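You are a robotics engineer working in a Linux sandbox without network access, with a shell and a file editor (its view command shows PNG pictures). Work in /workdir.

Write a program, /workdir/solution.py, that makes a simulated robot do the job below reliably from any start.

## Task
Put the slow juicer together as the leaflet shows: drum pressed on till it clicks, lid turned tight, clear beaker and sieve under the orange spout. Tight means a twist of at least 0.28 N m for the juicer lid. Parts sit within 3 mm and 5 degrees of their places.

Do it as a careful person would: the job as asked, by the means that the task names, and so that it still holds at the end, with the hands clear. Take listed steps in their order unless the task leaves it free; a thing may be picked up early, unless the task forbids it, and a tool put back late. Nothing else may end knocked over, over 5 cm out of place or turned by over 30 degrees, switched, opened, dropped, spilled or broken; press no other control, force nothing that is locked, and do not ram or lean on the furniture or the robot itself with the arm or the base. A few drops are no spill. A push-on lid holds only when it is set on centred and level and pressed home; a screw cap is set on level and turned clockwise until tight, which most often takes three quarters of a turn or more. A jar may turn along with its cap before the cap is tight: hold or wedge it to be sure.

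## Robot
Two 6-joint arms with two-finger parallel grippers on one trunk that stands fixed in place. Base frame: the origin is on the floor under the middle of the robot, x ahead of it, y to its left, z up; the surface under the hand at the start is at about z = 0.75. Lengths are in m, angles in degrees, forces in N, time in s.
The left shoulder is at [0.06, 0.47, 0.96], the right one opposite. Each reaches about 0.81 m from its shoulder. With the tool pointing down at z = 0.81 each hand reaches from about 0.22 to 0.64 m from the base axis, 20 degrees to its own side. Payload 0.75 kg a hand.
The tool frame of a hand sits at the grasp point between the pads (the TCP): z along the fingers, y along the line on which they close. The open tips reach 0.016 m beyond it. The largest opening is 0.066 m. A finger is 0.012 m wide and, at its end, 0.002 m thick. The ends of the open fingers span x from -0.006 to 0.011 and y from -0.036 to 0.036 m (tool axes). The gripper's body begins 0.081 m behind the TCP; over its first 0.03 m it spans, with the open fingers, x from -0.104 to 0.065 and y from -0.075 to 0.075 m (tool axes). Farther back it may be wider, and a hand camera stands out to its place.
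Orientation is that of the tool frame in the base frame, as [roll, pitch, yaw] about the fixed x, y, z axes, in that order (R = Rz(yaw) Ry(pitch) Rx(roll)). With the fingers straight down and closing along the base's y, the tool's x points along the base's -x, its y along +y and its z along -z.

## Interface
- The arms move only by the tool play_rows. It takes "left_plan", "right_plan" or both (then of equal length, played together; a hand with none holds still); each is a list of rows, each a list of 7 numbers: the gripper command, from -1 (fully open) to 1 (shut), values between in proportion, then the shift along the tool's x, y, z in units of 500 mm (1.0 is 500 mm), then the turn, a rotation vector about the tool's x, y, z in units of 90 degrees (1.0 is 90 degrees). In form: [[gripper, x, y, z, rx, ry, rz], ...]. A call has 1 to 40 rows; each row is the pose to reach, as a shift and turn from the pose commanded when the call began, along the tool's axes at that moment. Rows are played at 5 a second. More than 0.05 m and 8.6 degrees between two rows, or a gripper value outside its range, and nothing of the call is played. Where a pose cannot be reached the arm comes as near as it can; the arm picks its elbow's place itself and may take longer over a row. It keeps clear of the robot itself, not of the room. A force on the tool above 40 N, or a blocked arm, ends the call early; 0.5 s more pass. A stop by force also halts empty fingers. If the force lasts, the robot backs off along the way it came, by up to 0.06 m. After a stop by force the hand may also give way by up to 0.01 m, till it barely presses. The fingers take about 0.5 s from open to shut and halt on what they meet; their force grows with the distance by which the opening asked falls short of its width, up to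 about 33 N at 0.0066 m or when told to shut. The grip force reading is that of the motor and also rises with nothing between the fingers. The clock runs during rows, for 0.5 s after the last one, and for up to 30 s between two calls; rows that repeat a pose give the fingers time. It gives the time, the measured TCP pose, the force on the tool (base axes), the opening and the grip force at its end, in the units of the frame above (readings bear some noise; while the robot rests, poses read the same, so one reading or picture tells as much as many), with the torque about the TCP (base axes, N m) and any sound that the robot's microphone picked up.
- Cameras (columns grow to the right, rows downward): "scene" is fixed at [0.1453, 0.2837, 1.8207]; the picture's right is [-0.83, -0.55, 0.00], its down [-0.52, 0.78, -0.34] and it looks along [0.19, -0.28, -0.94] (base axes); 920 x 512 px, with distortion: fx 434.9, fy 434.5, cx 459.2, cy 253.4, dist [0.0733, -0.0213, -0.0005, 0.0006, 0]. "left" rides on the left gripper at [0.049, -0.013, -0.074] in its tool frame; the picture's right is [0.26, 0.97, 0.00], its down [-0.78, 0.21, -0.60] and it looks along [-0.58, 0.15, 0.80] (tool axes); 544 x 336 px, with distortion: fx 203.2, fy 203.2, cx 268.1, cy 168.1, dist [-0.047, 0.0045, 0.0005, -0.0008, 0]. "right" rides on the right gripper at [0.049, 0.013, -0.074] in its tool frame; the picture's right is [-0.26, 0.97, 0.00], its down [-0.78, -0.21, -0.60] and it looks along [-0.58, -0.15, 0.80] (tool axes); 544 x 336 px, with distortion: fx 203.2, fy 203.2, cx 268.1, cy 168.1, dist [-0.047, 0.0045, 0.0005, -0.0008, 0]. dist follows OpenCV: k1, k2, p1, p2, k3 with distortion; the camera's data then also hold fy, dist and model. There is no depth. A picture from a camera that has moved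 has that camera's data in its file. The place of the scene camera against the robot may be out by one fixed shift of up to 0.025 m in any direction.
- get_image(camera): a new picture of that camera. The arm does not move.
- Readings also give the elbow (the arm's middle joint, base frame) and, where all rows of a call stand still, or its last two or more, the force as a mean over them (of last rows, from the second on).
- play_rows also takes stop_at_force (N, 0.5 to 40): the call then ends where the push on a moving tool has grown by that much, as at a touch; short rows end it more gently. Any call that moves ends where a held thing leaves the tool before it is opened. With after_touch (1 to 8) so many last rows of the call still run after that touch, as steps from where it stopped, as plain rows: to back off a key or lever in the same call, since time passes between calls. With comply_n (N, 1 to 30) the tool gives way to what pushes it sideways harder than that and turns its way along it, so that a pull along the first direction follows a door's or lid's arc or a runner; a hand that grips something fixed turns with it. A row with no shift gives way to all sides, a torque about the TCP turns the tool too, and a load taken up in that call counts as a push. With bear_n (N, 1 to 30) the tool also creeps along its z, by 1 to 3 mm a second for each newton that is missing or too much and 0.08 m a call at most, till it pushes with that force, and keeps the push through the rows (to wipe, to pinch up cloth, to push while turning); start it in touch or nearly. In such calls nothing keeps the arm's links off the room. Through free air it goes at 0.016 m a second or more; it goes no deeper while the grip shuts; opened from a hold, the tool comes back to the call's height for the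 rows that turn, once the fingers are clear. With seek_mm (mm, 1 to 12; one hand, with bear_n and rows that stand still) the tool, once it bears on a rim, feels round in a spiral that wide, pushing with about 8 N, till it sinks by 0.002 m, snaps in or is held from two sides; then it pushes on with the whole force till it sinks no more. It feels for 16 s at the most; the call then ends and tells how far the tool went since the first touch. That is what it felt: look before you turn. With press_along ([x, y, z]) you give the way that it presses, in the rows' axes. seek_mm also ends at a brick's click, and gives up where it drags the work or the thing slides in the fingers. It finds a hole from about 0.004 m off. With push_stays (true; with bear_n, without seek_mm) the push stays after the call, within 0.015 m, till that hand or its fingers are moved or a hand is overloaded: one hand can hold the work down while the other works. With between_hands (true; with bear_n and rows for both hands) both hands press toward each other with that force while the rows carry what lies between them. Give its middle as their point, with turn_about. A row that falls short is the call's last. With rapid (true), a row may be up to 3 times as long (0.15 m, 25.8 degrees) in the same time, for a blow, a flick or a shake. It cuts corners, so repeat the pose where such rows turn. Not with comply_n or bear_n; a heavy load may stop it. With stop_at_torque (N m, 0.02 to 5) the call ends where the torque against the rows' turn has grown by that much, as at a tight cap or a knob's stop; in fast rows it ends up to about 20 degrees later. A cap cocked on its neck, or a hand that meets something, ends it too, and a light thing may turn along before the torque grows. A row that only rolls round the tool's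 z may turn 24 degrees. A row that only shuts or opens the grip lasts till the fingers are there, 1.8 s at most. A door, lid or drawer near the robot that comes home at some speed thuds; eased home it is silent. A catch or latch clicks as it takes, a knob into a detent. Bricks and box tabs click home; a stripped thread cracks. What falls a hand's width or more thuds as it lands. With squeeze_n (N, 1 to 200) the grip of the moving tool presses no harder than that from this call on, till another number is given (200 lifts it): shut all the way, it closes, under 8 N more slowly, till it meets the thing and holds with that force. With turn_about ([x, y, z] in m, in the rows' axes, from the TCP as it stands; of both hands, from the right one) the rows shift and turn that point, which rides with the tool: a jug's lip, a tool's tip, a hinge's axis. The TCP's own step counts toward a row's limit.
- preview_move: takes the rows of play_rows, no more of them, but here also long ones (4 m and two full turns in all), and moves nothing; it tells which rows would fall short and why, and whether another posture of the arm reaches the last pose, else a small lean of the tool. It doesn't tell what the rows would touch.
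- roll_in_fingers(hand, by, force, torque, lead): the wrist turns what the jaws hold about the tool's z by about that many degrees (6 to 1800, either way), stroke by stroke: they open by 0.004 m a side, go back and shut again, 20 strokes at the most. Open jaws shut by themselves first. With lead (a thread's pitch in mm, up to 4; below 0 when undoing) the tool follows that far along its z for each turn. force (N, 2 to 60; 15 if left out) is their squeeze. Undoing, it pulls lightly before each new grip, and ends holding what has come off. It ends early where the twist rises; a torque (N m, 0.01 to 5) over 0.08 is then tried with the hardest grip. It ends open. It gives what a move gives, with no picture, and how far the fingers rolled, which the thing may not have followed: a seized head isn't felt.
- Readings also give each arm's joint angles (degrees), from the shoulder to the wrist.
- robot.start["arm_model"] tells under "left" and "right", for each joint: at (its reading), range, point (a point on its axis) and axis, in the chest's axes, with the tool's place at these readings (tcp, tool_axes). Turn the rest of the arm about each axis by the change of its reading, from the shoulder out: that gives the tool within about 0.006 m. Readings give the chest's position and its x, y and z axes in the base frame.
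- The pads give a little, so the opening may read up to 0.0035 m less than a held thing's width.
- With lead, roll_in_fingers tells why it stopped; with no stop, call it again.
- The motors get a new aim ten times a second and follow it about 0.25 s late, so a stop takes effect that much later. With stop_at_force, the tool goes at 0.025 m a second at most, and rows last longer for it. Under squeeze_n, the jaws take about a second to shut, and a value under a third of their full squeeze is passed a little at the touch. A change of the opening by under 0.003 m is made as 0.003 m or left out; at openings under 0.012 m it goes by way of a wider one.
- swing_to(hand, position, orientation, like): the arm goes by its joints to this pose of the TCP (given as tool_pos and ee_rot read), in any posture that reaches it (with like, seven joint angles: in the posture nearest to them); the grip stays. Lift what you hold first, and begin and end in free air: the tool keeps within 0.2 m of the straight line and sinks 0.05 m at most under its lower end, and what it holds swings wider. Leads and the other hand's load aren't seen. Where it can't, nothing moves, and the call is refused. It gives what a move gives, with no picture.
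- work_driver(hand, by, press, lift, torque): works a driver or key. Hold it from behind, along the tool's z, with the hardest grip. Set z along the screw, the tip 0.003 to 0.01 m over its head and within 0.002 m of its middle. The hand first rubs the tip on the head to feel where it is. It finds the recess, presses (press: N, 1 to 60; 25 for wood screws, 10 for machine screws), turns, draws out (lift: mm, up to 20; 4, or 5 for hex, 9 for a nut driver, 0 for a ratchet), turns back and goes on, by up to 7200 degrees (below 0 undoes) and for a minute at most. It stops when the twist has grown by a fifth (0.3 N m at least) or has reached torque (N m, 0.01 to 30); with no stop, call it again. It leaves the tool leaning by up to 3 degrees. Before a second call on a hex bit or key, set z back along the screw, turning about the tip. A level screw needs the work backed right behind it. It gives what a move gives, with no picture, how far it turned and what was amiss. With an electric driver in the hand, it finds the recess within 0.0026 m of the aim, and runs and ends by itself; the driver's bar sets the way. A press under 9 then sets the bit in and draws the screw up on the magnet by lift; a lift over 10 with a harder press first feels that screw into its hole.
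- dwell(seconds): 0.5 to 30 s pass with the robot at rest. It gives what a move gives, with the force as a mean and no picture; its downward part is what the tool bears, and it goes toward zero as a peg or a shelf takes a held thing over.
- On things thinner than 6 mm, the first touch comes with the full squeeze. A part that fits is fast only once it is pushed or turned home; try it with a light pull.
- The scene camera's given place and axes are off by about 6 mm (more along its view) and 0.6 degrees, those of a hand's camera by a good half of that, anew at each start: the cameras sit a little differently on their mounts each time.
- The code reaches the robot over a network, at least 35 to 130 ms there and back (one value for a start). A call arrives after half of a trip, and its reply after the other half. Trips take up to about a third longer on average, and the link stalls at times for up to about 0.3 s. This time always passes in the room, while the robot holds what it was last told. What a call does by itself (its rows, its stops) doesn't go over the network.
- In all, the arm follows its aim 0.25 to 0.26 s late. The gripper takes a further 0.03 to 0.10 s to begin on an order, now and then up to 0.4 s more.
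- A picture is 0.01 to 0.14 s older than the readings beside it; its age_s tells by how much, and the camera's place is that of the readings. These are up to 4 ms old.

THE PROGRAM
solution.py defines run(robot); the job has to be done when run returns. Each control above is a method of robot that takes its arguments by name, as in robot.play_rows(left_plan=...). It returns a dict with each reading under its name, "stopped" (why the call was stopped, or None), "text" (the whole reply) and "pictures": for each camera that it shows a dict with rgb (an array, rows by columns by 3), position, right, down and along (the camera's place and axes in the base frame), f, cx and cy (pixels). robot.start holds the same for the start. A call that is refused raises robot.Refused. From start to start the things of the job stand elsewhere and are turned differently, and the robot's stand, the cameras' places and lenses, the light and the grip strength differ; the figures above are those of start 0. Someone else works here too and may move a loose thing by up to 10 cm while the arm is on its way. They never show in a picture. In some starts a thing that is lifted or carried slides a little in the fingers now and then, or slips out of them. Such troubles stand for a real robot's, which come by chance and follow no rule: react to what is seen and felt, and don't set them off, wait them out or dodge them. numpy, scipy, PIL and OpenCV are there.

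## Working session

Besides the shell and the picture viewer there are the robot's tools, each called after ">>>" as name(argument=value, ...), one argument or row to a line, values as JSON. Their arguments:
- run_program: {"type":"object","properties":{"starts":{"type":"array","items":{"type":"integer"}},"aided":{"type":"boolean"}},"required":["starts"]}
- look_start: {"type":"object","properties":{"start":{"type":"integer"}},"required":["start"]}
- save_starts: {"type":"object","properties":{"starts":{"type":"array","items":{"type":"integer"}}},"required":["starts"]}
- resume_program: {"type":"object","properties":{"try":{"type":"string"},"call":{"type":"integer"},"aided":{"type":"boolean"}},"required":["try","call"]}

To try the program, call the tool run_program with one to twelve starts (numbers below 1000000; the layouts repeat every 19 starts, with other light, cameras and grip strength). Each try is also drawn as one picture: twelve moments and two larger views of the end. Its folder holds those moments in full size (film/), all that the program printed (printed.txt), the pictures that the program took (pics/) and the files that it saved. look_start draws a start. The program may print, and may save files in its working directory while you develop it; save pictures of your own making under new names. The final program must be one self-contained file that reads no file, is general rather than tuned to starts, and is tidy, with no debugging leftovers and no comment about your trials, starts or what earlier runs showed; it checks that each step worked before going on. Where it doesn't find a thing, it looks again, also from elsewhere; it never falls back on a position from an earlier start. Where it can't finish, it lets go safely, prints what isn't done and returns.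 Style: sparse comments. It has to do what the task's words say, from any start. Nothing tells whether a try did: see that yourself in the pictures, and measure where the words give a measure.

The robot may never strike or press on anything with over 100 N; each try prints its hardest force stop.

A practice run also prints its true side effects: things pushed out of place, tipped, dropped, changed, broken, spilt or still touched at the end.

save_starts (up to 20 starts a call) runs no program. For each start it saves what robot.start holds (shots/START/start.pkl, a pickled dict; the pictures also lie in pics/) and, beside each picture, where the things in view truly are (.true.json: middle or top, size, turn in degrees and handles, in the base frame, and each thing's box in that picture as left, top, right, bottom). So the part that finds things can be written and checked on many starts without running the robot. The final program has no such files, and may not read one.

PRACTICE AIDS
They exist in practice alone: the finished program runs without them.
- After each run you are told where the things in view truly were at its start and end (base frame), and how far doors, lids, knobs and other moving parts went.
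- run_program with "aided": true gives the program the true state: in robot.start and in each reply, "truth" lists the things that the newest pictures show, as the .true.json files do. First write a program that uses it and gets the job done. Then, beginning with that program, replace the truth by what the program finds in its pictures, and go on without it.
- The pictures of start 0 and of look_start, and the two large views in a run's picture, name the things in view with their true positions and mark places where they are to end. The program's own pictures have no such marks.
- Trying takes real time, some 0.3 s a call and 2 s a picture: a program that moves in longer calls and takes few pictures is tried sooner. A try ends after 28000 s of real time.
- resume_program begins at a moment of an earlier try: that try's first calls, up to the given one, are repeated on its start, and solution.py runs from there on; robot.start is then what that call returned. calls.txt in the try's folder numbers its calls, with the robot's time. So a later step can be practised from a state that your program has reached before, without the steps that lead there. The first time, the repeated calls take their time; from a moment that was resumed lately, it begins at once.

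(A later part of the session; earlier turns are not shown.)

```bash
cd /workdir; cat src/80_job.py
```

```text
# ---------------------------------------------------------------- the job

class Job:
    # Doubts about a part: it is where it was; it has shifted; it has tipped.
    STANDING = spread(.5, .3, .2, 1), spread(7, .3, .2, 8), spread(5, 5, 9, 4)
    HELD = spread(.4, .4, .5, .5), spread(3, 3, 5, 4), spread(5, 9, 10, 6)
    SEATED = spread(.3, .3, .3, .3), spread(3, 5, 5, 4), spread(5, 12, 12, 8)
    FAINT_SIGHTING, CLEAR_SIGHTING = .27, .4

    def __init__(self, robot):
        self.robot, self.belief = robot, Belief()
        self.arms = [Arm(robot, self.belief, name) for name in ('left', 'right')]
        self.trays, self.base, self.parts = juicer(self.belief)
        self.drum, self.seal, self.lid = (self.parts[k] for k in (3, 4, 8))
        self.things = [*self.trays, self.base, *self.parts]
        self.turned, self.lenience = 0, 0

    # ---- moving

    def other(self, arm):
        return self.arms[arm is self.arms[0]]

    def nearer(self, point):
        return min(self.arms, key=lambda arm: norm(arm.shoulder - point))

    def posts(self, *without):
        """What stands about, with the table, the shoulders and the clutter behind the trays."""
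        posts = [t.posts() for t in self.things if t.T is not None and t not in without]
        posts += [[(*arm.shoulder[:2], .07, arm.shoulder[2] + .05)] for arm in self.arms]
        for x, y, _ in (tray.place for tray in self.trays if tray.T is not None):
            posts += [[(x + .18, y + dy, .06, TABLE + .11), (x + .24, y + dy, .06, TABLE + .27)]
                      for dy in (-.16, -.08, 0, .08, .16)]
        return np.vstack([*posts, [(0, 0, 9, TABLE - 5 * MM)]])

    def cloud(self, arm):
        points = hand_cloud(arm.width)
        return np.vstack([points, apply(arm.load.T, arm.load.cloud())]) if arm.load else points

    def travel(self, arm, goal):
        """Goes to the goal, over whatever stands in the way."""
        start, cloud, posts = arm.pose, self.cloud(arm), self.posts(arm.load)
        end, routes = arm.angles(goal), []
        if end is None:
            raise Trouble(f'the {arm.name} arm cannot reach')
        for height in min(start[2, 3], goal[2, 3]) + np.arange(0, .31, .025):
            tops = [arm.within_reach(shifted(T, max(height - T[2, 3], 0) * UP)) for T in (start, goal)]
            corners = [arm.joints.q, arm.angles(tops[0], arm.joints.q), arm.angles(tops[1], end), end]
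            if any(q is None for q in corners):
                continue
            room = min(gaps(apply(arm.pose_at(q), cloud), posts).min() for q in np.linspace(*corners[1:3], 20))
            routes.append((room, corners))
            if room > .025:
                break
        if not routes:
            raise Trouble(f'the {arm.name} arm finds no way')
        corners, path = max(routes, key=first)[1], []
        for a, b, pace in zip(corners, corners[1:], (.018, .028, .018)):
            d = gap(chain(a)[0], chain(b)[0])
            if norm(b - a) > .05:
                path += list(np.linspace(a, b, int(max(norm(d[:3]), norm(d[3:]) * .3) / pace) + 2)[1:])
        if path and not arm.follow(path) and (arm.blocked or not all(map(arm.jump, corners[1:]))):
            raise Trouble(f'the {arm.name} arm was held up')
        if not arm.synced:
            arm.jump(end)

    def vantage(self, arm, point, distance, slope, swing=0):
        """A pose from which the hand's camera sees the point just under the fingertips."""
        options, cloud, posts = [], hand_cloud(OPEN), self.posts()
        for more in range(0, 40, 5):
            for farther in np.arange(0, .13, .03):
                for aside in range(-60, 61, 15):
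                    R = pointing(arm.heading(point) + swing + aside, slope + more - 23)
                    ray = R @ [-np.sin(17 * DEG), arm.side * .06, np.cos(17 * DEG)]
                    T = pose(point - ray * (distance + farther) - R @ arm.camera.T[:3, 3], R)
                    options.append(((more / 15) ** 2 + (farther / .05) ** 2 + (aside / 30) ** 2, T))
        best = np.inf, None
        for cost, T in sorted(options, key=first):
            if cost < best[0]:
                cost += strain(arm.angles(T)) + 20 * crowding(apply(T, cloud), posts, .035)
                best = min(best, (cost, T), key=first)
        if best[1] is None:
            raise Trouble(f'the {arm.name} arm finds no place to look from')
        return best[1]

    def park(self, arm):
        if norm(arm.rest() - arm.joints.q) > 5:
            self.travel(arm, arm.pose_at(arm.rest()))

    def use(self, arm):
        self.park(self.other(arm))
        return arm

    # ---- seeing

    def assembly(self):
        return [self.base, *(part for part in self.parts if part.fitted)]

    def see(self, arm, thing, doubts, least, amid=False, margin=.05):
        """Fits the thing under each doubt about its pose in turn, keeps the best fit, and tells whether the share
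        least of its edges was found. With amid, the assembly is fitted too and has to show, till the thing is in it."""
        assembly = self.assembly() if amid else []
        things = [thing, *(other for other in assembly if other is not thing)]
        view, start, trials = arm.look(), self.belief.state(), []
        for k, doubt in enumerate(doubts):
            self.belief.restore(start)
            self.belief.loosen(thing, doubt)
            shares = self.belief.fit(view, arm.camera, things)
            trials.append((shares[0] - margin * k, dict(zip(things, shares)), self.belief.state()))
        merit, shares, state = max(trials, key=first)
        entered = thing is arm.load and thing.offset()[1] < thing.entry
        needed = (.26 if thing is self.lid else .4) - self.lenience
        astray = amid and not entered and max(map(shares.get, assembly)) < needed
        self.belief.restore(state if merit > least and not astray else start)
        if astray:
            raise Astray
        return merit > least

    def chart(self, arm):
        view = arm.look()
        self.belief.fit(view, arm.camera, arm.fingers, .3)
        return Chart(view, [(finger.shape, finger.world()) for finger in arm.fingers])

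    def locate(self, thing):
        """Finds a tray or the base on its stretch of the table, looking from one place after the other."""
        y = dict(zip((*self.trays, self.base), (.33, -.33, 0)))[thing]
        places, turns = grid((.2, y - .25), (.75, y + .25), TABLE, 4 * MM), [turn('z', a) for a in range(-45, 46, 3)]
        things, slope = (self.assembly(), 45) if thing is self.base else ([thing], 15)
        for x, aside, steeper in ((.45, -.01, 0), (.52, .07, 10), (.37, -.08, 5), (.45, .01, 15)):
            point = np.array([x, y + aside, TABLE])
            arm = min(self.arms, key=lambda arm: (bool(arm.load), norm(arm.shoulder - point)))
            self.use(arm).opening = OPEN
            self.travel(arm, self.vantage(arm, point, .45, slope + steeper))
            chart = self.chart(arm)
            trials = [(thing.plain, self.belief.state())]
            for _, T in candidates([chart], thing, places, turns, 3):
                self.belief.put(thing, T, spread(25, .5, .1, 5))
                share = self.belief.fit(chart.view, arm.camera, things)[0]
                trials.append((share - 2 * norm(thing.place - T[:3, 3]), self.belief.state()))
                self.belief.restore(trials[0][1])
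            merit, state = max(trials, key=first)
            self.belief.restore(state)
            if merit > thing.plain:
                return
        raise Trouble(f'the {thing.name} was not found')

    def floor(self, places):
        """The places, each at the height of what bears it."""
        places = places * [1, 1, 0] + TABLE * UP
        for thing, size, height in (*((tray, TRAY_FLOOR, 4) for tray in self.trays), (self.base, (.06, .135), 12)):
            places[(abs(apply(inv(thing.world()), places)[:, :2]) < size).all(1), 2] += height * MM
        return places

    def survey(self, arm, middle, size):
        """Looks for the missing parts about a point, from three sides. Gives (score, part, pose, against what)."""
        mark, charts = min((*self.trays, self.base), key=lambda thing: norm(thing.place - middle)), []
        self.use(arm).opening = OPEN
        for aside, distance, slope, swing in ((0, .31, 15, 0), (.05, .27, 35, 15), (-.05, .27, 40, -35)):
            point = middle + [-.02, arm.side * aside, .02]
            self.travel(arm, self.vantage(arm, point, distance, slope, arm.side * swing))
            chart = self.chart(arm)
            self.belief.fit(chart.view, arm.camera, [mark], .22)
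            charts.append((chart, inv(mark.world()) @ chart.view.T))
        for chart, T in charts:
            chart.view.T = mark.world() @ T
        places, found = self.floor(grid(middle[:2] - size, middle[:2] + size, 0)), []
        for part in self.missing():
            for turns, height in part.postures():
                found += [(score, part, inv(mark.world()) @ T, mark)
                          for score, T in candidates([chart for chart, _ in charts], part, places + height * UP, turns)]
        return found

    def adopt(self, found):
        """Takes the best sighting of each missing part; where something else is thought to stand, only a clear one."""
        for score, part, T, mark in sorted(found, key=first, reverse=True):
            taken = np.vstack([t.posts()[0] for t in (self.base, *self.parts) if t.T is not None])
            middle = part.height / 2 * UP
            room = norm(taken[:, :2] - apply(mark.world() @ T, middle)[:2], axis=1) - taken[:, 2]
            if part.T is None and score > (self.FAINT_SIGHTING if room.min() > 0 else self.CLEAR_SIGHTING):
                part.pivot = pose(middle, T[:3, :3].T)
                self.belief.put(part, T, spread(2.5, .7, .3, 4), mark)
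                self.belief.attach(part, None)

    def missing(self):
        return [part for part in self.parts if part.T is None]

    def find_all(self):
        for arm in self.arms:
            arm.jump(arm.rest())
        for thing in (*self.trays, self.base):
            self.locate(thing)
        self.adopt([item for arm, tray in zip(self.arms, self.trays)
                    for item in self.survey(arm, tray.place, (.115, .16))])

    def seek(self, part):
        """Looks for a part where it last was, then all about the trays and the base, till it is clearly seen."""
        found = []
        spots = [] if part.last is None else [np.array([*part.last[:2], TABLE])]
        spots += [thing.place + [0, dy, 0] for thing in (*self.trays, self.base) for dy in (-.09, .09)]
        for spot in spots:
            try:
                found += self.survey(self.nearer(spot), spot, (.17, .17))
            except Trouble as trouble:
                print(f'While looking for the {part.name}: {trouble}.')
            if any(score > self.CLEAR_SIGHTING and other is part for score, other, _, _ in found):
                break
        self.adopt(found)
        if part.T is None:
            raise Trouble('it was not found')

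    def orient(self, part):
        """Looks across the spouts of a keyed part to tell how it is turned."""
        arm = self.use(self.nearer(part.place))
        arm.opening, swing = OPEN, (bearing(part.world()[:3, 0]) - arm.heading(part.place) + 90) % 180 - 90
        self.travel(arm, self.vantage(arm, part.place, .25, 25, swing))
        self.see(arm, part, self.STANDING, part.plain)
        turns = [part.world()[:3, :3] @ turn('z', angle) for angle in range(-40, 41)]
        for _, T in candidates([self.chart(arm)], part, part.place[None], turns, 1):
            part.T = T

    # ---- the base

    def view_base(self, arm):
        self.use(arm).opening = OPEN
        for slope, swing in ((45, 0), (55, -30)):
            self.travel(arm, self.vantage(arm, self.base.place + .06 * UP, .22, slope, arm.side * swing))
            doubts = spread(1, .1, .05, .5), spread(10, .1, .05, 6)
            if not self.see(arm, self.base, doubts, self.base.plain - .05, amid=True):
                raise Astray

    def pull(self, arm, goal):
        """Pinches the front of the base's collar and slides the base toward the goal, lifting so that it stays flat.
        Stops short where it begins to tip or the fingers creep up."""
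        base, options = self.base, []
        for swing in range(60, 91, 5):
            for tilt in range(30, 66, 5):
                R = pointing(bearing(base.world()[:3, 0]) - arm.side * swing, tilt)
                T = pose(.106 * UP - arm.side * .0457 * R[:, 1] - R @ PINCH, R)
                cost = sum(strain(arm.angles(shifted(T, p))) for p in (base.place + .02 * UP, goal))
                options.append((3 * cost + (90 - swing) / 25 + (tilt - 30) / 25, T))
        hold = min(options, key=first)[1]
        arm.opening = 24 * MM
        self.travel(arm, drawn_back(shifted(hold, base.place), .045))
        self.see(arm, base, (spread(.5, .1, .05, .3), spread(8, .1, .05, 5)), .4, amid=True)
        arm.glide(shifted(hold, base.place), pace=.006)
        arm.settle(shifted(hold, base.place), 1.5 * MM, 3)
        arm.grip(0, 5)
        self.belief.attach(base, arm.hand)
        base.pivot = pose(apply(inv(base.T), PINCH))
        start, seen, way = arm.pose, base.world(), goal - base.place
        force, pinch = 9 * way / norm(way) + 11 * UP, pose(apply(start, PINCH))
        for share in (*np.linspace(0, 1, int(norm(way) / .022) + 2), 1):
            steer = turn('z', 1.5 * np.clip(bearing(self.trays[0].world()[:3, 0]) - bearing(seen[:3, 0]), -6, 6))
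            target = pinch @ pose(share * way, steer) @ inv(pinch) @ start
            q = arm.angles(target, arm.joints.q)
            if q is None or not arm.push(force, q, 4) or arm.width < 2 * MM:
                break
            self.see(arm, base, [spread(.7, 1, 1, 1), spread(1, 1, 5, 2)], .3)
            seen, miss = base.world(), target[:3, 3] - arm.pose[:3, 3]
            if lean(seen) > 4.5 or miss[2] < -5 * MM:
                break
            force = np.clip(force + miss * [300, 300, 0] + max(lean(seen) - 1, 0) * UP, -28, (28, 28, 15))
        base.pivot, edge = np.eye(4), pose([-.059, 0, 0])
        self.belief.put(base, level(seen @ edge, TABLE) @ inv(edge), spread(5, .3, .1, 3))
        arm.glide(arm.pose, free=False)
        arm.grip(24 * MM)
        arm.glide(arm.within_reach(drawn_back(arm.pose, .05)))

    def bring_base(self):
        """Draws the base, while it is bare, forward between the trays, till both hands can work over it."""
        for attempt in range(14):
            try:
                arm = self.nearer(self.base.place)
                self.view_base(arm)
                middle = np.mean([tray.place for tray in self.trays], axis=0)
                across = abs(arm.shoulder[1]) + abs(middle[1])
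                easy = arm.shoulder[0] + np.sqrt(max(.565 ** 2 - across ** 2, .25 ** 2))
                goal = np.array([max(middle[0] - .035, easy), middle[1], TABLE])
< truncated lines 280-342 >
...          part.lose()
            raise Trouble('it is out of reach')
        part.heading = None if part.keyed else goal_heading

        def grasp(back=0.0):
            return drawn_back(part.grasp(part.world(), heading, tilt, side), back)

        def approach(back):
            """Looks from there, and again for as long as the part is not where it was thought to be."""
            for _ in range(3):
                if norm(gap(arm.pose, grasp(back))[:3]) > 4 * MM:
                    arm.glide(grasp(back))
                before = part.place
                if not self.see(arm, part, self.STANDING, part.plain - self.lenience):
                    break
                if norm(part.place - before) < 5 * MM:
                    return
            part.lose()
            raise Trouble('it is not where it was')

        self.use(arm).opening = OPEN
        self.travel(arm, grasp(.075))
        approach(.075)
        arm.opening = part.opening
        clearance = (part.height - part.hold + 14 * MM) / np.cos(tilt * DEG)
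        approach(clearance)
        arm.settle(grasp(clearance - 3 * MM), 1 * MM, 3)
        arm.glide(grasp(), pace=.005)
        arm.settle(grasp(), 1 * MM, 3)
        self.close(arm, part)
        arm.load, stood = part, part.world()
        self.belief.attach(part, arm.hand)
        part.pivot = pose(apply(inv(part.T), PINCH))
        arm.glide(arm.within_reach(shifted(arm.pose, .025 * UP)), pace=.005)
        self.belief.loosen(part, spread(.7, .7, 2, 3))
        self.watch(arm, amid=False)
        if apply(inv(part.T), PINCH)[2] > part.hold + 2.7 * MM + self.lenience / 20:
            arm.glide(shifted(arm.pose, stood[:3, 3] - part.place), pace=.005, free=False)
            self.leave(arm, part)
            raise Trouble('it slid in the fingers and has been set back')
        return arm

    def watch(self, arm, amid=True):
        """Sees how the part lies in the fingers, and against the assembly."""
        if arm.load is self.seal:
            self.seal.shape = Squashed(SEAL, self.seal.T[1, :3], arm.width / (34 * MM))
        if not self.see(arm, arm.load, self.HELD, .3, amid):
            raise Trouble('it is not seen in the fingers')

    def put_down(self, arm):
        """Stands what the hand holds on a free spot of its tray."""
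        part, tray = arm.load, self.trays[self.arms.index(arm)]
        self.see(arm, part, self.HELD, part.plain)
        cloud, posts, options = self.cloud(arm), self.posts(part), []
        for spot in apply(tray.world(), grid((-.06, -.1), (.061, .101), 4 * MM, .02)):
            for swing in range(-150, 151, 25):
                T = self.carrying(arm, pose(spot), arm.heading(spot) + swing)
                beyond = (abs(apply(inv(tray.world()) @ T @ part.T, part.cloud())[:, :2]) > TRAY_FLOOR).mean()
                cost = strain(arm.angles(T)) + 10 * crowding(apply(T, cloud), posts, .03) + 30 * beyond
                options.append((cost + abs(swing) / 100, T))
        T = min(options, key=first)[1]
        self.travel(arm, arm.within_reach(shifted(T, .03 * UP)))
        arm.glide(shifted(T, 3 * MM * UP), pace=.005, free=False)
        self.open(arm, part.opening)
        arm.glide(arm.within_reach(drawn_back(arm.pose, part.height - part.hold + .03)), pace=.006)
        part.lose()

    # ---- fitting

    def over_seat(self, arm, height):
        return self.carrying(arm, arm.load.goal(height), arm.load.heading)

    def deepest(self, arm):
        """How near to its seat a part that is held inside the drum comes before the fingers meet the rim."""
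        cloud = hand_cloud(arm.load.width + 6 * MM)
        for height in np.arange(2, 40) * MM:
            points = apply(inv(self.drum.world()) @ self.over_seat(arm, height), cloud)
            if (norm(points[points[:, 2] < self.drum.height + 3 * MM, :2], axis=1) < 40.5 * MM).all():
                break
        return height

    def lower(self, arm, part):
        """Carries the part over its seat and brings it down; where it catches, it is lifted and aimed anew."""
        self.belief.loosen(self.base, spread(.7, .05, .02, .4))
        self.travel(arm, arm.within_reach(drawn_back(self.over_seat(arm, part.entry + .012), .02)))
        self.watch(arm)
        end = self.deepest(arm) if part is self.seal else part.rest + part.drop
        start = max(part.gate, end) + 5 * MM
        if part.entry > start:
            arm.glide(self.over_seat(arm, part.entry + .008), pace=.006)
            self.watch(arm)
            arm.settle(self.over_seat(arm, part.entry + .004), 1.2 * MM, 3)
        for _ in range(4):
            self.descend(arm, start)
            self.watch(arm)
            arm.settle(self.over_seat(arm, start - 1 * MM), .7 * MM, 4)
            if not self.descend(arm, end):
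                self.wiggle(arm)
                self.descend(arm, end)
            self.watch(arm)
            _, above, leaning = part.offset()
            if above < max(end, part.rest) + 3 * MM and leaning < 5:
                break
            start = max(above, end) + 6 * MM
        else:
            if above > min(part.gate + 3 * MM, part.entry - 4 * MM):
                raise Trouble('it catches on its way down')
            return
        if part.drop > 0:
            arm.settle(self.over_seat(arm, end), .9 * MM, 5)

    def descend(self, arm, end):
        """Goes to a height over the seat in short steps, and tells whether the part got there."""
        part = arm.load
        start = part.offset()[1]
        for height in np.linspace(start, end, int(abs(start - end) / .007) + 2)[1:]:
            arm.glide(self.over_seat(arm, height), pace=.003, free=height > part.gate + 3 * MM)
            if part.offset()[1] > height + 4.5 * MM:
                break
        return part.offset()[1] < max(end, part.rest) + 2.5 * MM

    def wiggle(self, arm):
        """Bears lightly on whatever the part has caught on, while circling and twisting it."""
        part, path = arm.load, []
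        height = part.offset()[1] - 3 * MM
        axis, hand = part.goal(height), self.over_seat(arm, height)
        for k in range(17):
            aside = turn('z', 45 * k)[:, 0] * min(1 + k / 5, 3, 16 - k) * MM
            twist = turn('z', 0 if part.keyed else 7 * np.sin(k / 8 * np.pi))
            path.append(axis @ pose(aside, twist) @ inv(axis) @ hand)
        arm.glide(*path, pace=.006, free=False)

    def leave(self, arm, part):
        self.open(arm, part.width + (9 if part is self.seal else 14) * MM)
        part.lose()
        arm.glide(arm.within_reach(drawn_back(arm.pose, part.height - part.hold + .03)), pace=.006)
        arm.grip(OPEN, 2)

    def seated(self, arm, part, swings):
        """Whether the part is seen to sit in its place: from where the hand is (None), or from these sides.
        If it does not, it is left where it was seen, or lost."""
        seen = None
        for swing in swings:
            if swing is not None:
                self.use(arm).opening = OPEN
                self.travel(arm, self.vantage(arm, apply(part.goal(), part.height / 2 * UP), .17, 35, arm.side * swing))
            self.belief.put(part, pose(part.seat + part.rest * UP), spread(1, .7, .7, 2), part.host)
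            if self.see(arm, part, self.SEATED, part.plain - .04 - self.lenience, amid=True, margin=.1):
                if part.sits():
                    return True
                seen = part.T
            part.T = seen
        if seen is not None:
            self.belief.attach(part, None)
        return False

    def press(self, part, opening, contact, forces=()):
        """Comes down on the top of a part in its seat, with the fingers' point that lies contact beyond the TCP,
        and pushes with one force after the other till it clicks."""
        arm = self.use(self.nearer(self.base.place))

        def at(height, tilt):
            R = pointing(arm.heading(self.base.place), tilt)
            return pose(part.goal(part.height + height)[:3, 3] - R @ [PINCH[0], 0, contact], R)

        tilt = min(range(5, 26, 5), key=lambda t: strain(arm.angles(at(.03, t))) + t / 40)
        arm.opening = opening
        self.travel(arm, arm.within_reach(at(.055, tilt)))
        self.see(arm, self.base, [spread(.5, .05, .02, .3)], .3, amid=True)
        arm.settle(at(.026, tilt), 1.2 * MM)
        arm.glide(at(0, tilt), pace=.003, free=False)
        q = arm.joints.q
        for force in forces:
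            if self.clicked() or not arm.push(-force * UP, q) or arm.force[2] > 37:
                break
        arm.glide(at(.02, tilt), arm.within_reach(at(.05, tilt)), pace=.006, free=False)

    def clicked(self):
        return any(arm.snaps for arm in self.arms)

    def click(self):
        """Wedges the open fingers into the drum's mouth and pushes it home."""
        self.press(self.drum, OPEN, 0, range(15, 71, 5))
        if not self.clicked():
            raise Trouble('it did not click')

    def screw(self):
        """Turns the lid clockwise, stroke by stroke, till the twist is well over what is asked."""
        lid, options = self.lid, []
        for arm in self.arms:
            for tilt in range(35, 56, 5):
                headings = [h for h in arm.heading(lid.place) + np.arange(-45, 46, 5)
                            if strain(arm.angles(lid.grasp(lid.goal(), h, tilt, 0))) < 1]
                options.append((len(headings) - tilt / 5 - 30 * norm(arm.pose[:3, 3] - lid.place), arm, tilt, headings))
        _, arm, tilt, headings = max(options, key=first)
        if len(headings) < 4:
            raise Trouble('it is out of reach')
        self.use(arm).opening = OPEN
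        self.travel(arm, arm.within_reach(drawn_back(lid.grasp(lid.world(), headings[-1], tilt, 0), .05)))
        while self.turned < 720:
            self.see(arm, lid, [spread(.3, 1, .3, .3)], .3, amid=True)
            arm.glide(lid.grasp(lid.world(), headings[-1], tilt, 0), pace=.006)
            arm.settle(lid.grasp(lid.world(), headings[-1], tilt, 0), 1 * MM, 3)
            self.close(arm, lid)
            start = arm.pose
            twist = self.stroke(arm, headings[-1] - headings[0])
            if twist and self.turned < 45:
                arm.glide(start, pace=.004, free=False)
                arm.load, lid.fitted, self.turned = lid, False, 0
                self.belief.attach(lid, arm.hand)
                raise Trouble('it jams')
            arm.glide(arm.pose, free=False)
            self.open(arm, OPEN)
            if twist:
                arm.glide(arm.within_reach(drawn_back(arm.pose, .05)), pace=.006)
                self.belief.put(lid, pose(lid.seat), spread(.4, .7, .4, 1), lid.host)
                return print(f'The lid is tight: {twist:.2f} N m after {self.turned:.0f} degrees.')
            arm.glide(*(lid.grasp(lid.world(), h, tilt, 0) for h in headings[::2]), pace=.02)
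        raise Trouble('it does not come tight')

    def stroke(self, arm, span):
        """Turns the gripped lid by up to span, in smaller steps as it stiffens; gives the twist if it came tight."""
        axis, twists, angle = pose(self.lid.place), [0, 0], 0
        hold = inv(axis) @ arm.pose
        while angle < span - 2:
            pace = min(7.5 if twists[-1] < .24 else 3.5, span - angle)
            axis[2, 3] = arm.pose[2, 3] - hold[2, 3] - 2 * MM
            path = [arm.angles(axis @ pose(R=turn('z', -angle - share * pace)) @ hold, arm.joints.q)
                    for share in (.4, .8, 1, 1, 1)]
            if any(q is None for q in path):
                break
            way = np.sign(path[-1] - path[0]) * (abs(path[-1] - path[0]) > pace / 40)
            if not arm.play([q + arm.lag.lead(q, way) for q in path]):
                raise Trouble('the turn was cut short')
            angle, self.turned = angle + pace, self.turned + pace
            twists.append((arm.torque + np.cross(arm.pose[:3, 3] - axis[:3, 3], arm.force))[2])
            if twists[-1] > .7 or min(twists[-3:]) > .52:
                return twists[-1]
        return None

    # ---- the whole

    def set_in(self, part):
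        if part.by_seat():
            if part is self.seal:
                self.press(part, 23 * MM, PINCH[2])
            if self.seated(self.nearer(self.base.place), part, (0, -40)):
                return
        if part.T is None:
            self.seek(part)
        if fallen(part.world()):
            self.put_down(self.fetch(part))
            raise Trouble('it lay on its side and has been stood up')
        if part.keyed and part.last is not None:
            self.orient(part)
        arm = self.fetch(part)
        self.lower(arm, part)
        self.leave(arm, part)
        if not self.seated(arm, part, (None, -40)):
            raise Trouble('it does not sit in its place')

    def recover(self, trouble):
        """Frees the hands after a trouble, and finds the base anew if it has been moved."""
        for arm in self.arms:
            if not arm.load and arm.opening < OPEN:
                self.open(arm, arm.width + 14 * MM)
            clear = arm.within_reach(shifted(drawn_back(arm.pose, 0 if arm.load else .03), .03 * UP))
            q = arm.angles(clear, arm.joints.q)
            if arm.pose[2, 3] < 1.05 and q is not None:
                arm.follow(np.linspace(arm.joints.q, q, 10)[1:])
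        if isinstance(trouble, Astray):
            self.locate(self.base)
        for arm in self.arms:
            if arm.load:
                self.put_down(self.use(arm))
        if isinstance(trouble, Astray):
            self.bring_base()

    def mount(self, part):
        trouble = None
        for attempt in range(8):
            self.lenience = .02 * attempt
            try:
                if trouble:
                    self.recover(trouble)
                if not part.fitted:
                    self.set_in(part)
                    part.fitted = True
                if part is self.drum:
                    self.click()
                if part is self.lid:
                    self.screw()
                return
            except Trouble as error:
                trouble = error
                print(f'{part.name.capitalize()}: {trouble}.')
        part.fitted = False
        raise Trouble(f'the {part.name} could not be fitted')

    def work(self):
        self.find_all()
        self.bring_base()
        for part in self.parts:
            self.mount(part)

    def withdraw(self):
        """Puts down what is held and takes the hands clear."""
        for action, argument in ((self.recover, None), *((self.park, arm) for arm in self.arms)):
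            try:
                action(argument)
            except Exception as trouble:
                print(f'While withdrawing: {trouble}.')


def run(robot):
    job = Job(robot)
    try:
        job.work()
        print('The juicer is put together.')
    except Exception as trouble:
        print(f'Stopped: {trouble}. Not fitted: ' + ', '.join(part.name for part in job.parts if not part.fitted) + '.')
    job.withdraw()
```

```bash
cd /workdir; sed -n 268,350p src/80_job.py; cat src/75_things.py
```

```text
        arm.glide(arm.within_reach(drawn_back(arm.pose, .05)))

    def bring_base(self):
        """Draws the base, while it is bare, forward between the trays, till both hands can work over it."""
        for attempt in range(14):
            try:
                arm = self.nearer(self.base.place)
                self.view_base(arm)
                middle = np.mean([tray.place for tray in self.trays], axis=0)
                across = abs(arm.shoulder[1]) + abs(middle[1])
                easy = arm.shoulder[0] + np.sqrt(max(.565 ** 2 - across ** 2, .25 ** 2))
                goal = np.array([max(middle[0] - .035, easy), middle[1], TABLE])
                if self.base.place[0] < goal[0] + .018 + .004 * attempt or self.parts[0].fitted:
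                    return self.view_base(self.other(arm))
                self.pull(arm, goal)
            except Trouble as trouble:
                print(f'Base: {trouble}; looking again.')
                self.belief.P *= 2
                self.locate(self.base)
        raise Trouble('the base could not be brought within reach')

    # ---- holding

    def stance(self, arm, part, T, tilt, side, lift, headings, posts):
        """The cost of holding the part at T with each heading."""
        costs, cloud = [], hand_cloud(part.opening)
        for heading in headings:
            hand = part.grasp(T, heading, tilt, side)
            cost = max(strain(arm.angles(hand)), strain(arm.angles(shifted(hand, lift * UP))))
            if cost < np.inf:
                cost += 4 * crowding(apply(hand, cloud), posts, .016) + ((heading - arm.heading(T[:3, 3])) / 70) ** 2
            costs.append(cost)
        return np.array(costs)

    def choose(self, arm, part):
        """The cost, tilt, wall and the two headings with which the arm best takes the part to its seat,
        or, if it has fallen, stands it up."""
        headings, options = np.arange(-130, 61, 10) * arm.side, []
        here, there, posts = part.world(), part.goal(), self.posts(part)
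        about = self.posts(part, self.drum, self.base) if part is self.seal else posts
        twist = bearing(there[:3, 0]) - bearing(here[:3, 0]) if part.keyed else 0
        for side in (1, -1) if part.reach else (0,):
            for tilt in range(part.tilts[0], part.tilts[1] + 1, 5):
                if fallen(here):
                    for rest in (lean(here) - tilt, tilt - lean(here)):
                        take, = self.stance(arm, part, here, rest, side, .03, [arm.heading(part.place)], posts)
                        options.append((take + ((abs(rest) - tilt) / 40) ** 2, rest, side, 0, 0))
                    continue
                take = self.stance(arm, part, here, tilt, side, .03, headings - twist, posts)
                give = self.stance(arm, part, there, tilt, side, part.entry + .012, headings, about)
                i, j = (np.argmin(take + give),) * 2 if part.keyed else (np.argmin(take), np.argmin(give))
                cost = take[i] + give[j] + (tilt - part.tilts[0]) / 15
                options.append((cost, tilt, side, headings[i] - twist, headings[j]))
        return min(options, key=first)

    def carrying(self, arm, T, heading=None):
        """The hand's pose that gives the held part the pose T, turned about its axis to suit a heading."""
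        hand = T @ inv(arm.load.T)
        return hand if heading is None else T @ pose(R=turn('z', heading - facing(hand))) @ inv(arm.load.T)

    def close(self, arm, part):
        arm.grip(0, 6 if part.squeeze > 10 else 14, squeeze_n=part.squeeze)
        if not part.width - 8 * MM < arm.width < part.width + 3 * MM:
            raise Trouble('the fingers did not close on it')

    def open(self, arm, opening):
        if arm.load:
            self.belief.attach(arm.load, None)
        arm.load = None
        arm.grip(min(opening, OPEN), squeeze_n=200)

    def fetch(self, part):
        (cost, tilt, side, heading, goal_heading), arm = min(((self.choose(a, part), a) for a in self.arms), key=first)
        if cost == np.inf:
            part.lose()
            raise Trouble('it is out of reach')
        part.heading = None if part.keyed else goal_heading

        def grasp(back=0.0):
            return drawn_back(part.grasp(part.world(), heading, tilt, side), back)

        def approach(back):
            """Looks from there, and again for as long as the part is not where it was thought to be."""


# ---------------------------------------------------------------- the juicer (sizes in mm)

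TRAY_FLOOR = .1, .145


class Thing(Frame):
    """A frame with a shape, patches of colour, and upright posts (x, y, radius, top) that enclose it.
    A true sighting shows the share plain of its edges."""

    def __init__(self, belief, name, shape, patches, posts, plain):
        super().__init__(belief, None, np.zeros(6), None, shape)
        self.name, self.patches, self.bulk, self.plain = name, patches, np.array(posts, float) * MM, plain
        self.height = self.bulk[:, 3].max()

    @property
    def place(self):
        return self.world()[:3, 3]

    def posts(self):
        tops = apply(self.world(), self.bulk[:, [0, 1, 3]])
        return np.c_[tops[:, :2], self.bulk[:, 2], tops[:, 2]]

    def cloud(self):
        a = np.arange(12) * 30 * DEG
        return np.array([(x + r * c, y + r * s, z) for x, y, r, top in self.bulk for z in (0, top)
                         for c, s in [(0, 0), *zip(np.cos(a), np.sin(a))]])


class Part(Thing):
    """A part with its seat on its host. It meets the host at entry above the seat, the fit is close from gate on,
    and it comes down to rest; it is let go drop above that. It is held at height hold,
    across its middle or by a wall that lies reach from it. Fallen on its side, it has the lean and height lies."""

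    def __init__(self, belief, name, shape, patches, posts, host, seat, entry, gate, hold, width, plain,
                 reach=0, rest=0, tilts=(20, 45), squeeze=200, keyed=False, drop=-3, lies=None):
        super().__init__(belief, name, shape, patches, posts, plain)
        self.host, self.seat, self.tilts, self.squeeze = host, np.array(seat) * MM, tilts, squeeze
        self.entry, self.gate, self.rest, self.drop = entry * MM, gate * MM, rest * MM, drop * MM
        self.hold, self.width, self.reach = hold * MM, width * MM, reach * MM
        self.opening = min(self.width + 20 * MM, OPEN)
        self.keyed, self.lies, self.fitted = keyed, lies, False
        self.own_shape, self.last, self.heading = shape, None, None

    def goal(self, above=0.0):
        return self.host.world() @ pose(self.seat + above * UP)

    def offset(self):
        """How far it is beside its seat, how far above it, and how much it leans."""
        D = inv(self.goal()) @ self.world()
        return norm(D[:2, 3]), D[2, 3], lean(D)

    def sits(self):
        aside, above, leaning = self.offset()
        return aside < 2.4 * MM and abs(above - self.rest / 2) < 2.7 * MM + self.rest / 2 and leaning < 3.5

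    def by_seat(self):
        """Whether it is, or last was, over its seat."""
        spot = self.last if self.T is None else self.place
        return spot is not None and norm((spot - self.goal()[:3, 3])[:2]) < .05

    def lose(self):
        self.last, self.T, self.shape, self.pivot = self.place, None, self.own_shape, np.eye(4)

    def postures(self):
        """The turns in which it is looked for, with the height of its origin."""
        yield [turn('z', angle) for angle in range(0, 360, 6 if self.keyed else 360)], 0
        if self.lies and self.last is not None:
            yield [turn('z', angle) @ turn('y', self.lies[0]) for angle in range(0, 360, 10)], self.lies[1] * MM

    def grasp(self, T, heading, tilt, side):
        """The hand's pose for holding it at T. On its side it is taken from its top end, whatever the heading."""
        R = pointing(bearing(-tilt * T[:3, 2]) if fallen(T) else heading, tilt)
        return pose(apply(T, self.hold * UP) + side * self.reach * R[:, 1] - R @ PINCH, R)


def juicer(b):
    """The trays, the base, and the parts in the leaflet's order."""
    trays = [Thing(b, side + ' tray', TRAY, [patch('teal', 97, 6, (0, y)) for y in (45, -45)],
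                   [(0, 0, 1, 10)], plain=.4) for side in ('left', 'right')]
    base = Thing(b, 'base', BASE, [*(patch('ivory', 15, z, (-20, 0)) for z in (40, 70)),
                                   *(patch('dark', 8, 11, (-45, y)) for y in (-115, -60, 60, 115))],
                 [(0, 0, 54, 110), (0, 0, 7, 127), (0, 90, 60, 17), (0, -90, 60, 17)], plain=.56)
    clear = Part(b, 'clear beaker', CLEAR, [patch('glass', 18, 40)], [(0, 0, 30, 64)],
                 base, (0, 94, 12), entry=5, gate=5, hold=44, width=59, plain=.37, drop=1, lies=(90, 29.5))
    black = Part(b, 'black beaker', BLACK, [patch('black', 18, 50)], [(0, 0, 30, 64)],
                 base, (0, -94, 12), entry=5, gate=5, hold=44, width=58, plain=.52, drop=1, lies=(90, 29.2))
    sieve = Part(b, 'sieve', SIEVE, [patch('steel', 26, 24)], [(0, 0, 30, 31)],
                 clear, (0, 0, 42), entry=22, gate=10, hold=27.5, width=58, plain=.53, drop=10.5, lies=(66, 18.5))
    drum = Part(b, 'drum', DRUM,
                [patch('dark', 6, 10, (0, -62)), patch('orange', 2, 9, (0, 81)), patch('glass', 28, 25)],
                [(0, 0, 43, 50), (0, -55, 16, 20), (0, -72, 16, 20), (0, 55, 9, 17), (0, 77, 9, 17)],
                base, (0, 0, 100), entry=26, gate=10, hold=36, width=2.5, plain=.42, reach=41.8, rest=1, keyed=True)
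    seal = Part(b, 'seal', SEAL, [patch('orange', 13.5, 7)], [(0, 0, 17, 10)],
                drum, (0, 0, 5), entry=36, gate=21, hold=7.5, width=32, plain=.66, tilts=(5, 40), squeeze=2.5, drop=2.5)
    cage = Part(b, 'cage', CAGE, [patch('green', 36, 50)], [(0, 0, 38, 55)],
                drum, (0, 0, 5), entry=45, gate=8, hold=51, width=3, plain=.58, reach=36, drop=2.5, lies=(90, 37.5))
    strainer = Part(b, 'strainer', STRAINER, [patch('dark', 31, 60)], [(0, 0, 33, 65)],
                    drum, (0, 0, 5), entry=55, gate=10, hold=60.5, width=3.5, plain=.55,
                    reach=31, drop=2.5, lies=(79, 22))
    auger = Part(b, 'auger', AUGER, [patch('brown', 10, 32)], [(0, 0, 22, 45), (0, 0, 8, 68)],
                 drum, (0, 0, 15), entry=55, gate=11, hold=62, width=13.5, plain=.52, tilts=(20, 50), lies=(80, 16))
    lid = Part(b, 'lid', LID, [patch('glass', 30, 25)], [(0, 0, 47, 38), (0, 0, 23, 85)],
               drum, (0, 0, 40), entry=42, gate=10, hold=66, width=46, plain=.41, rest=3, tilts=(35, 55))
    cone = Part(b, 'feed cone', CONE, [patch('cream', 25, 22)], [(0, 0, 31, 34)],
                lid, (0, 0, 72), entry=13, gate=13, hold=30, width=61, plain=.55,
                tilts=(35, 55), squeeze=9, lies=(65, 17))
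    pusher = Part(b, 'pusher', PUSHER, [patch('dark', 9, 40)], [(0, 0, 21, 45), (0, 0, 14, 71)],
                  cone, (0, 0, -23), entry=57, gate=38, hold=60, width=27, plain=.52, tilts=(30, 60), lies=(83, 15.7))
    return trays, base, [clear, black, sieve, drum, seal, cage, strainer, auger, lid, cone, pusher]
```

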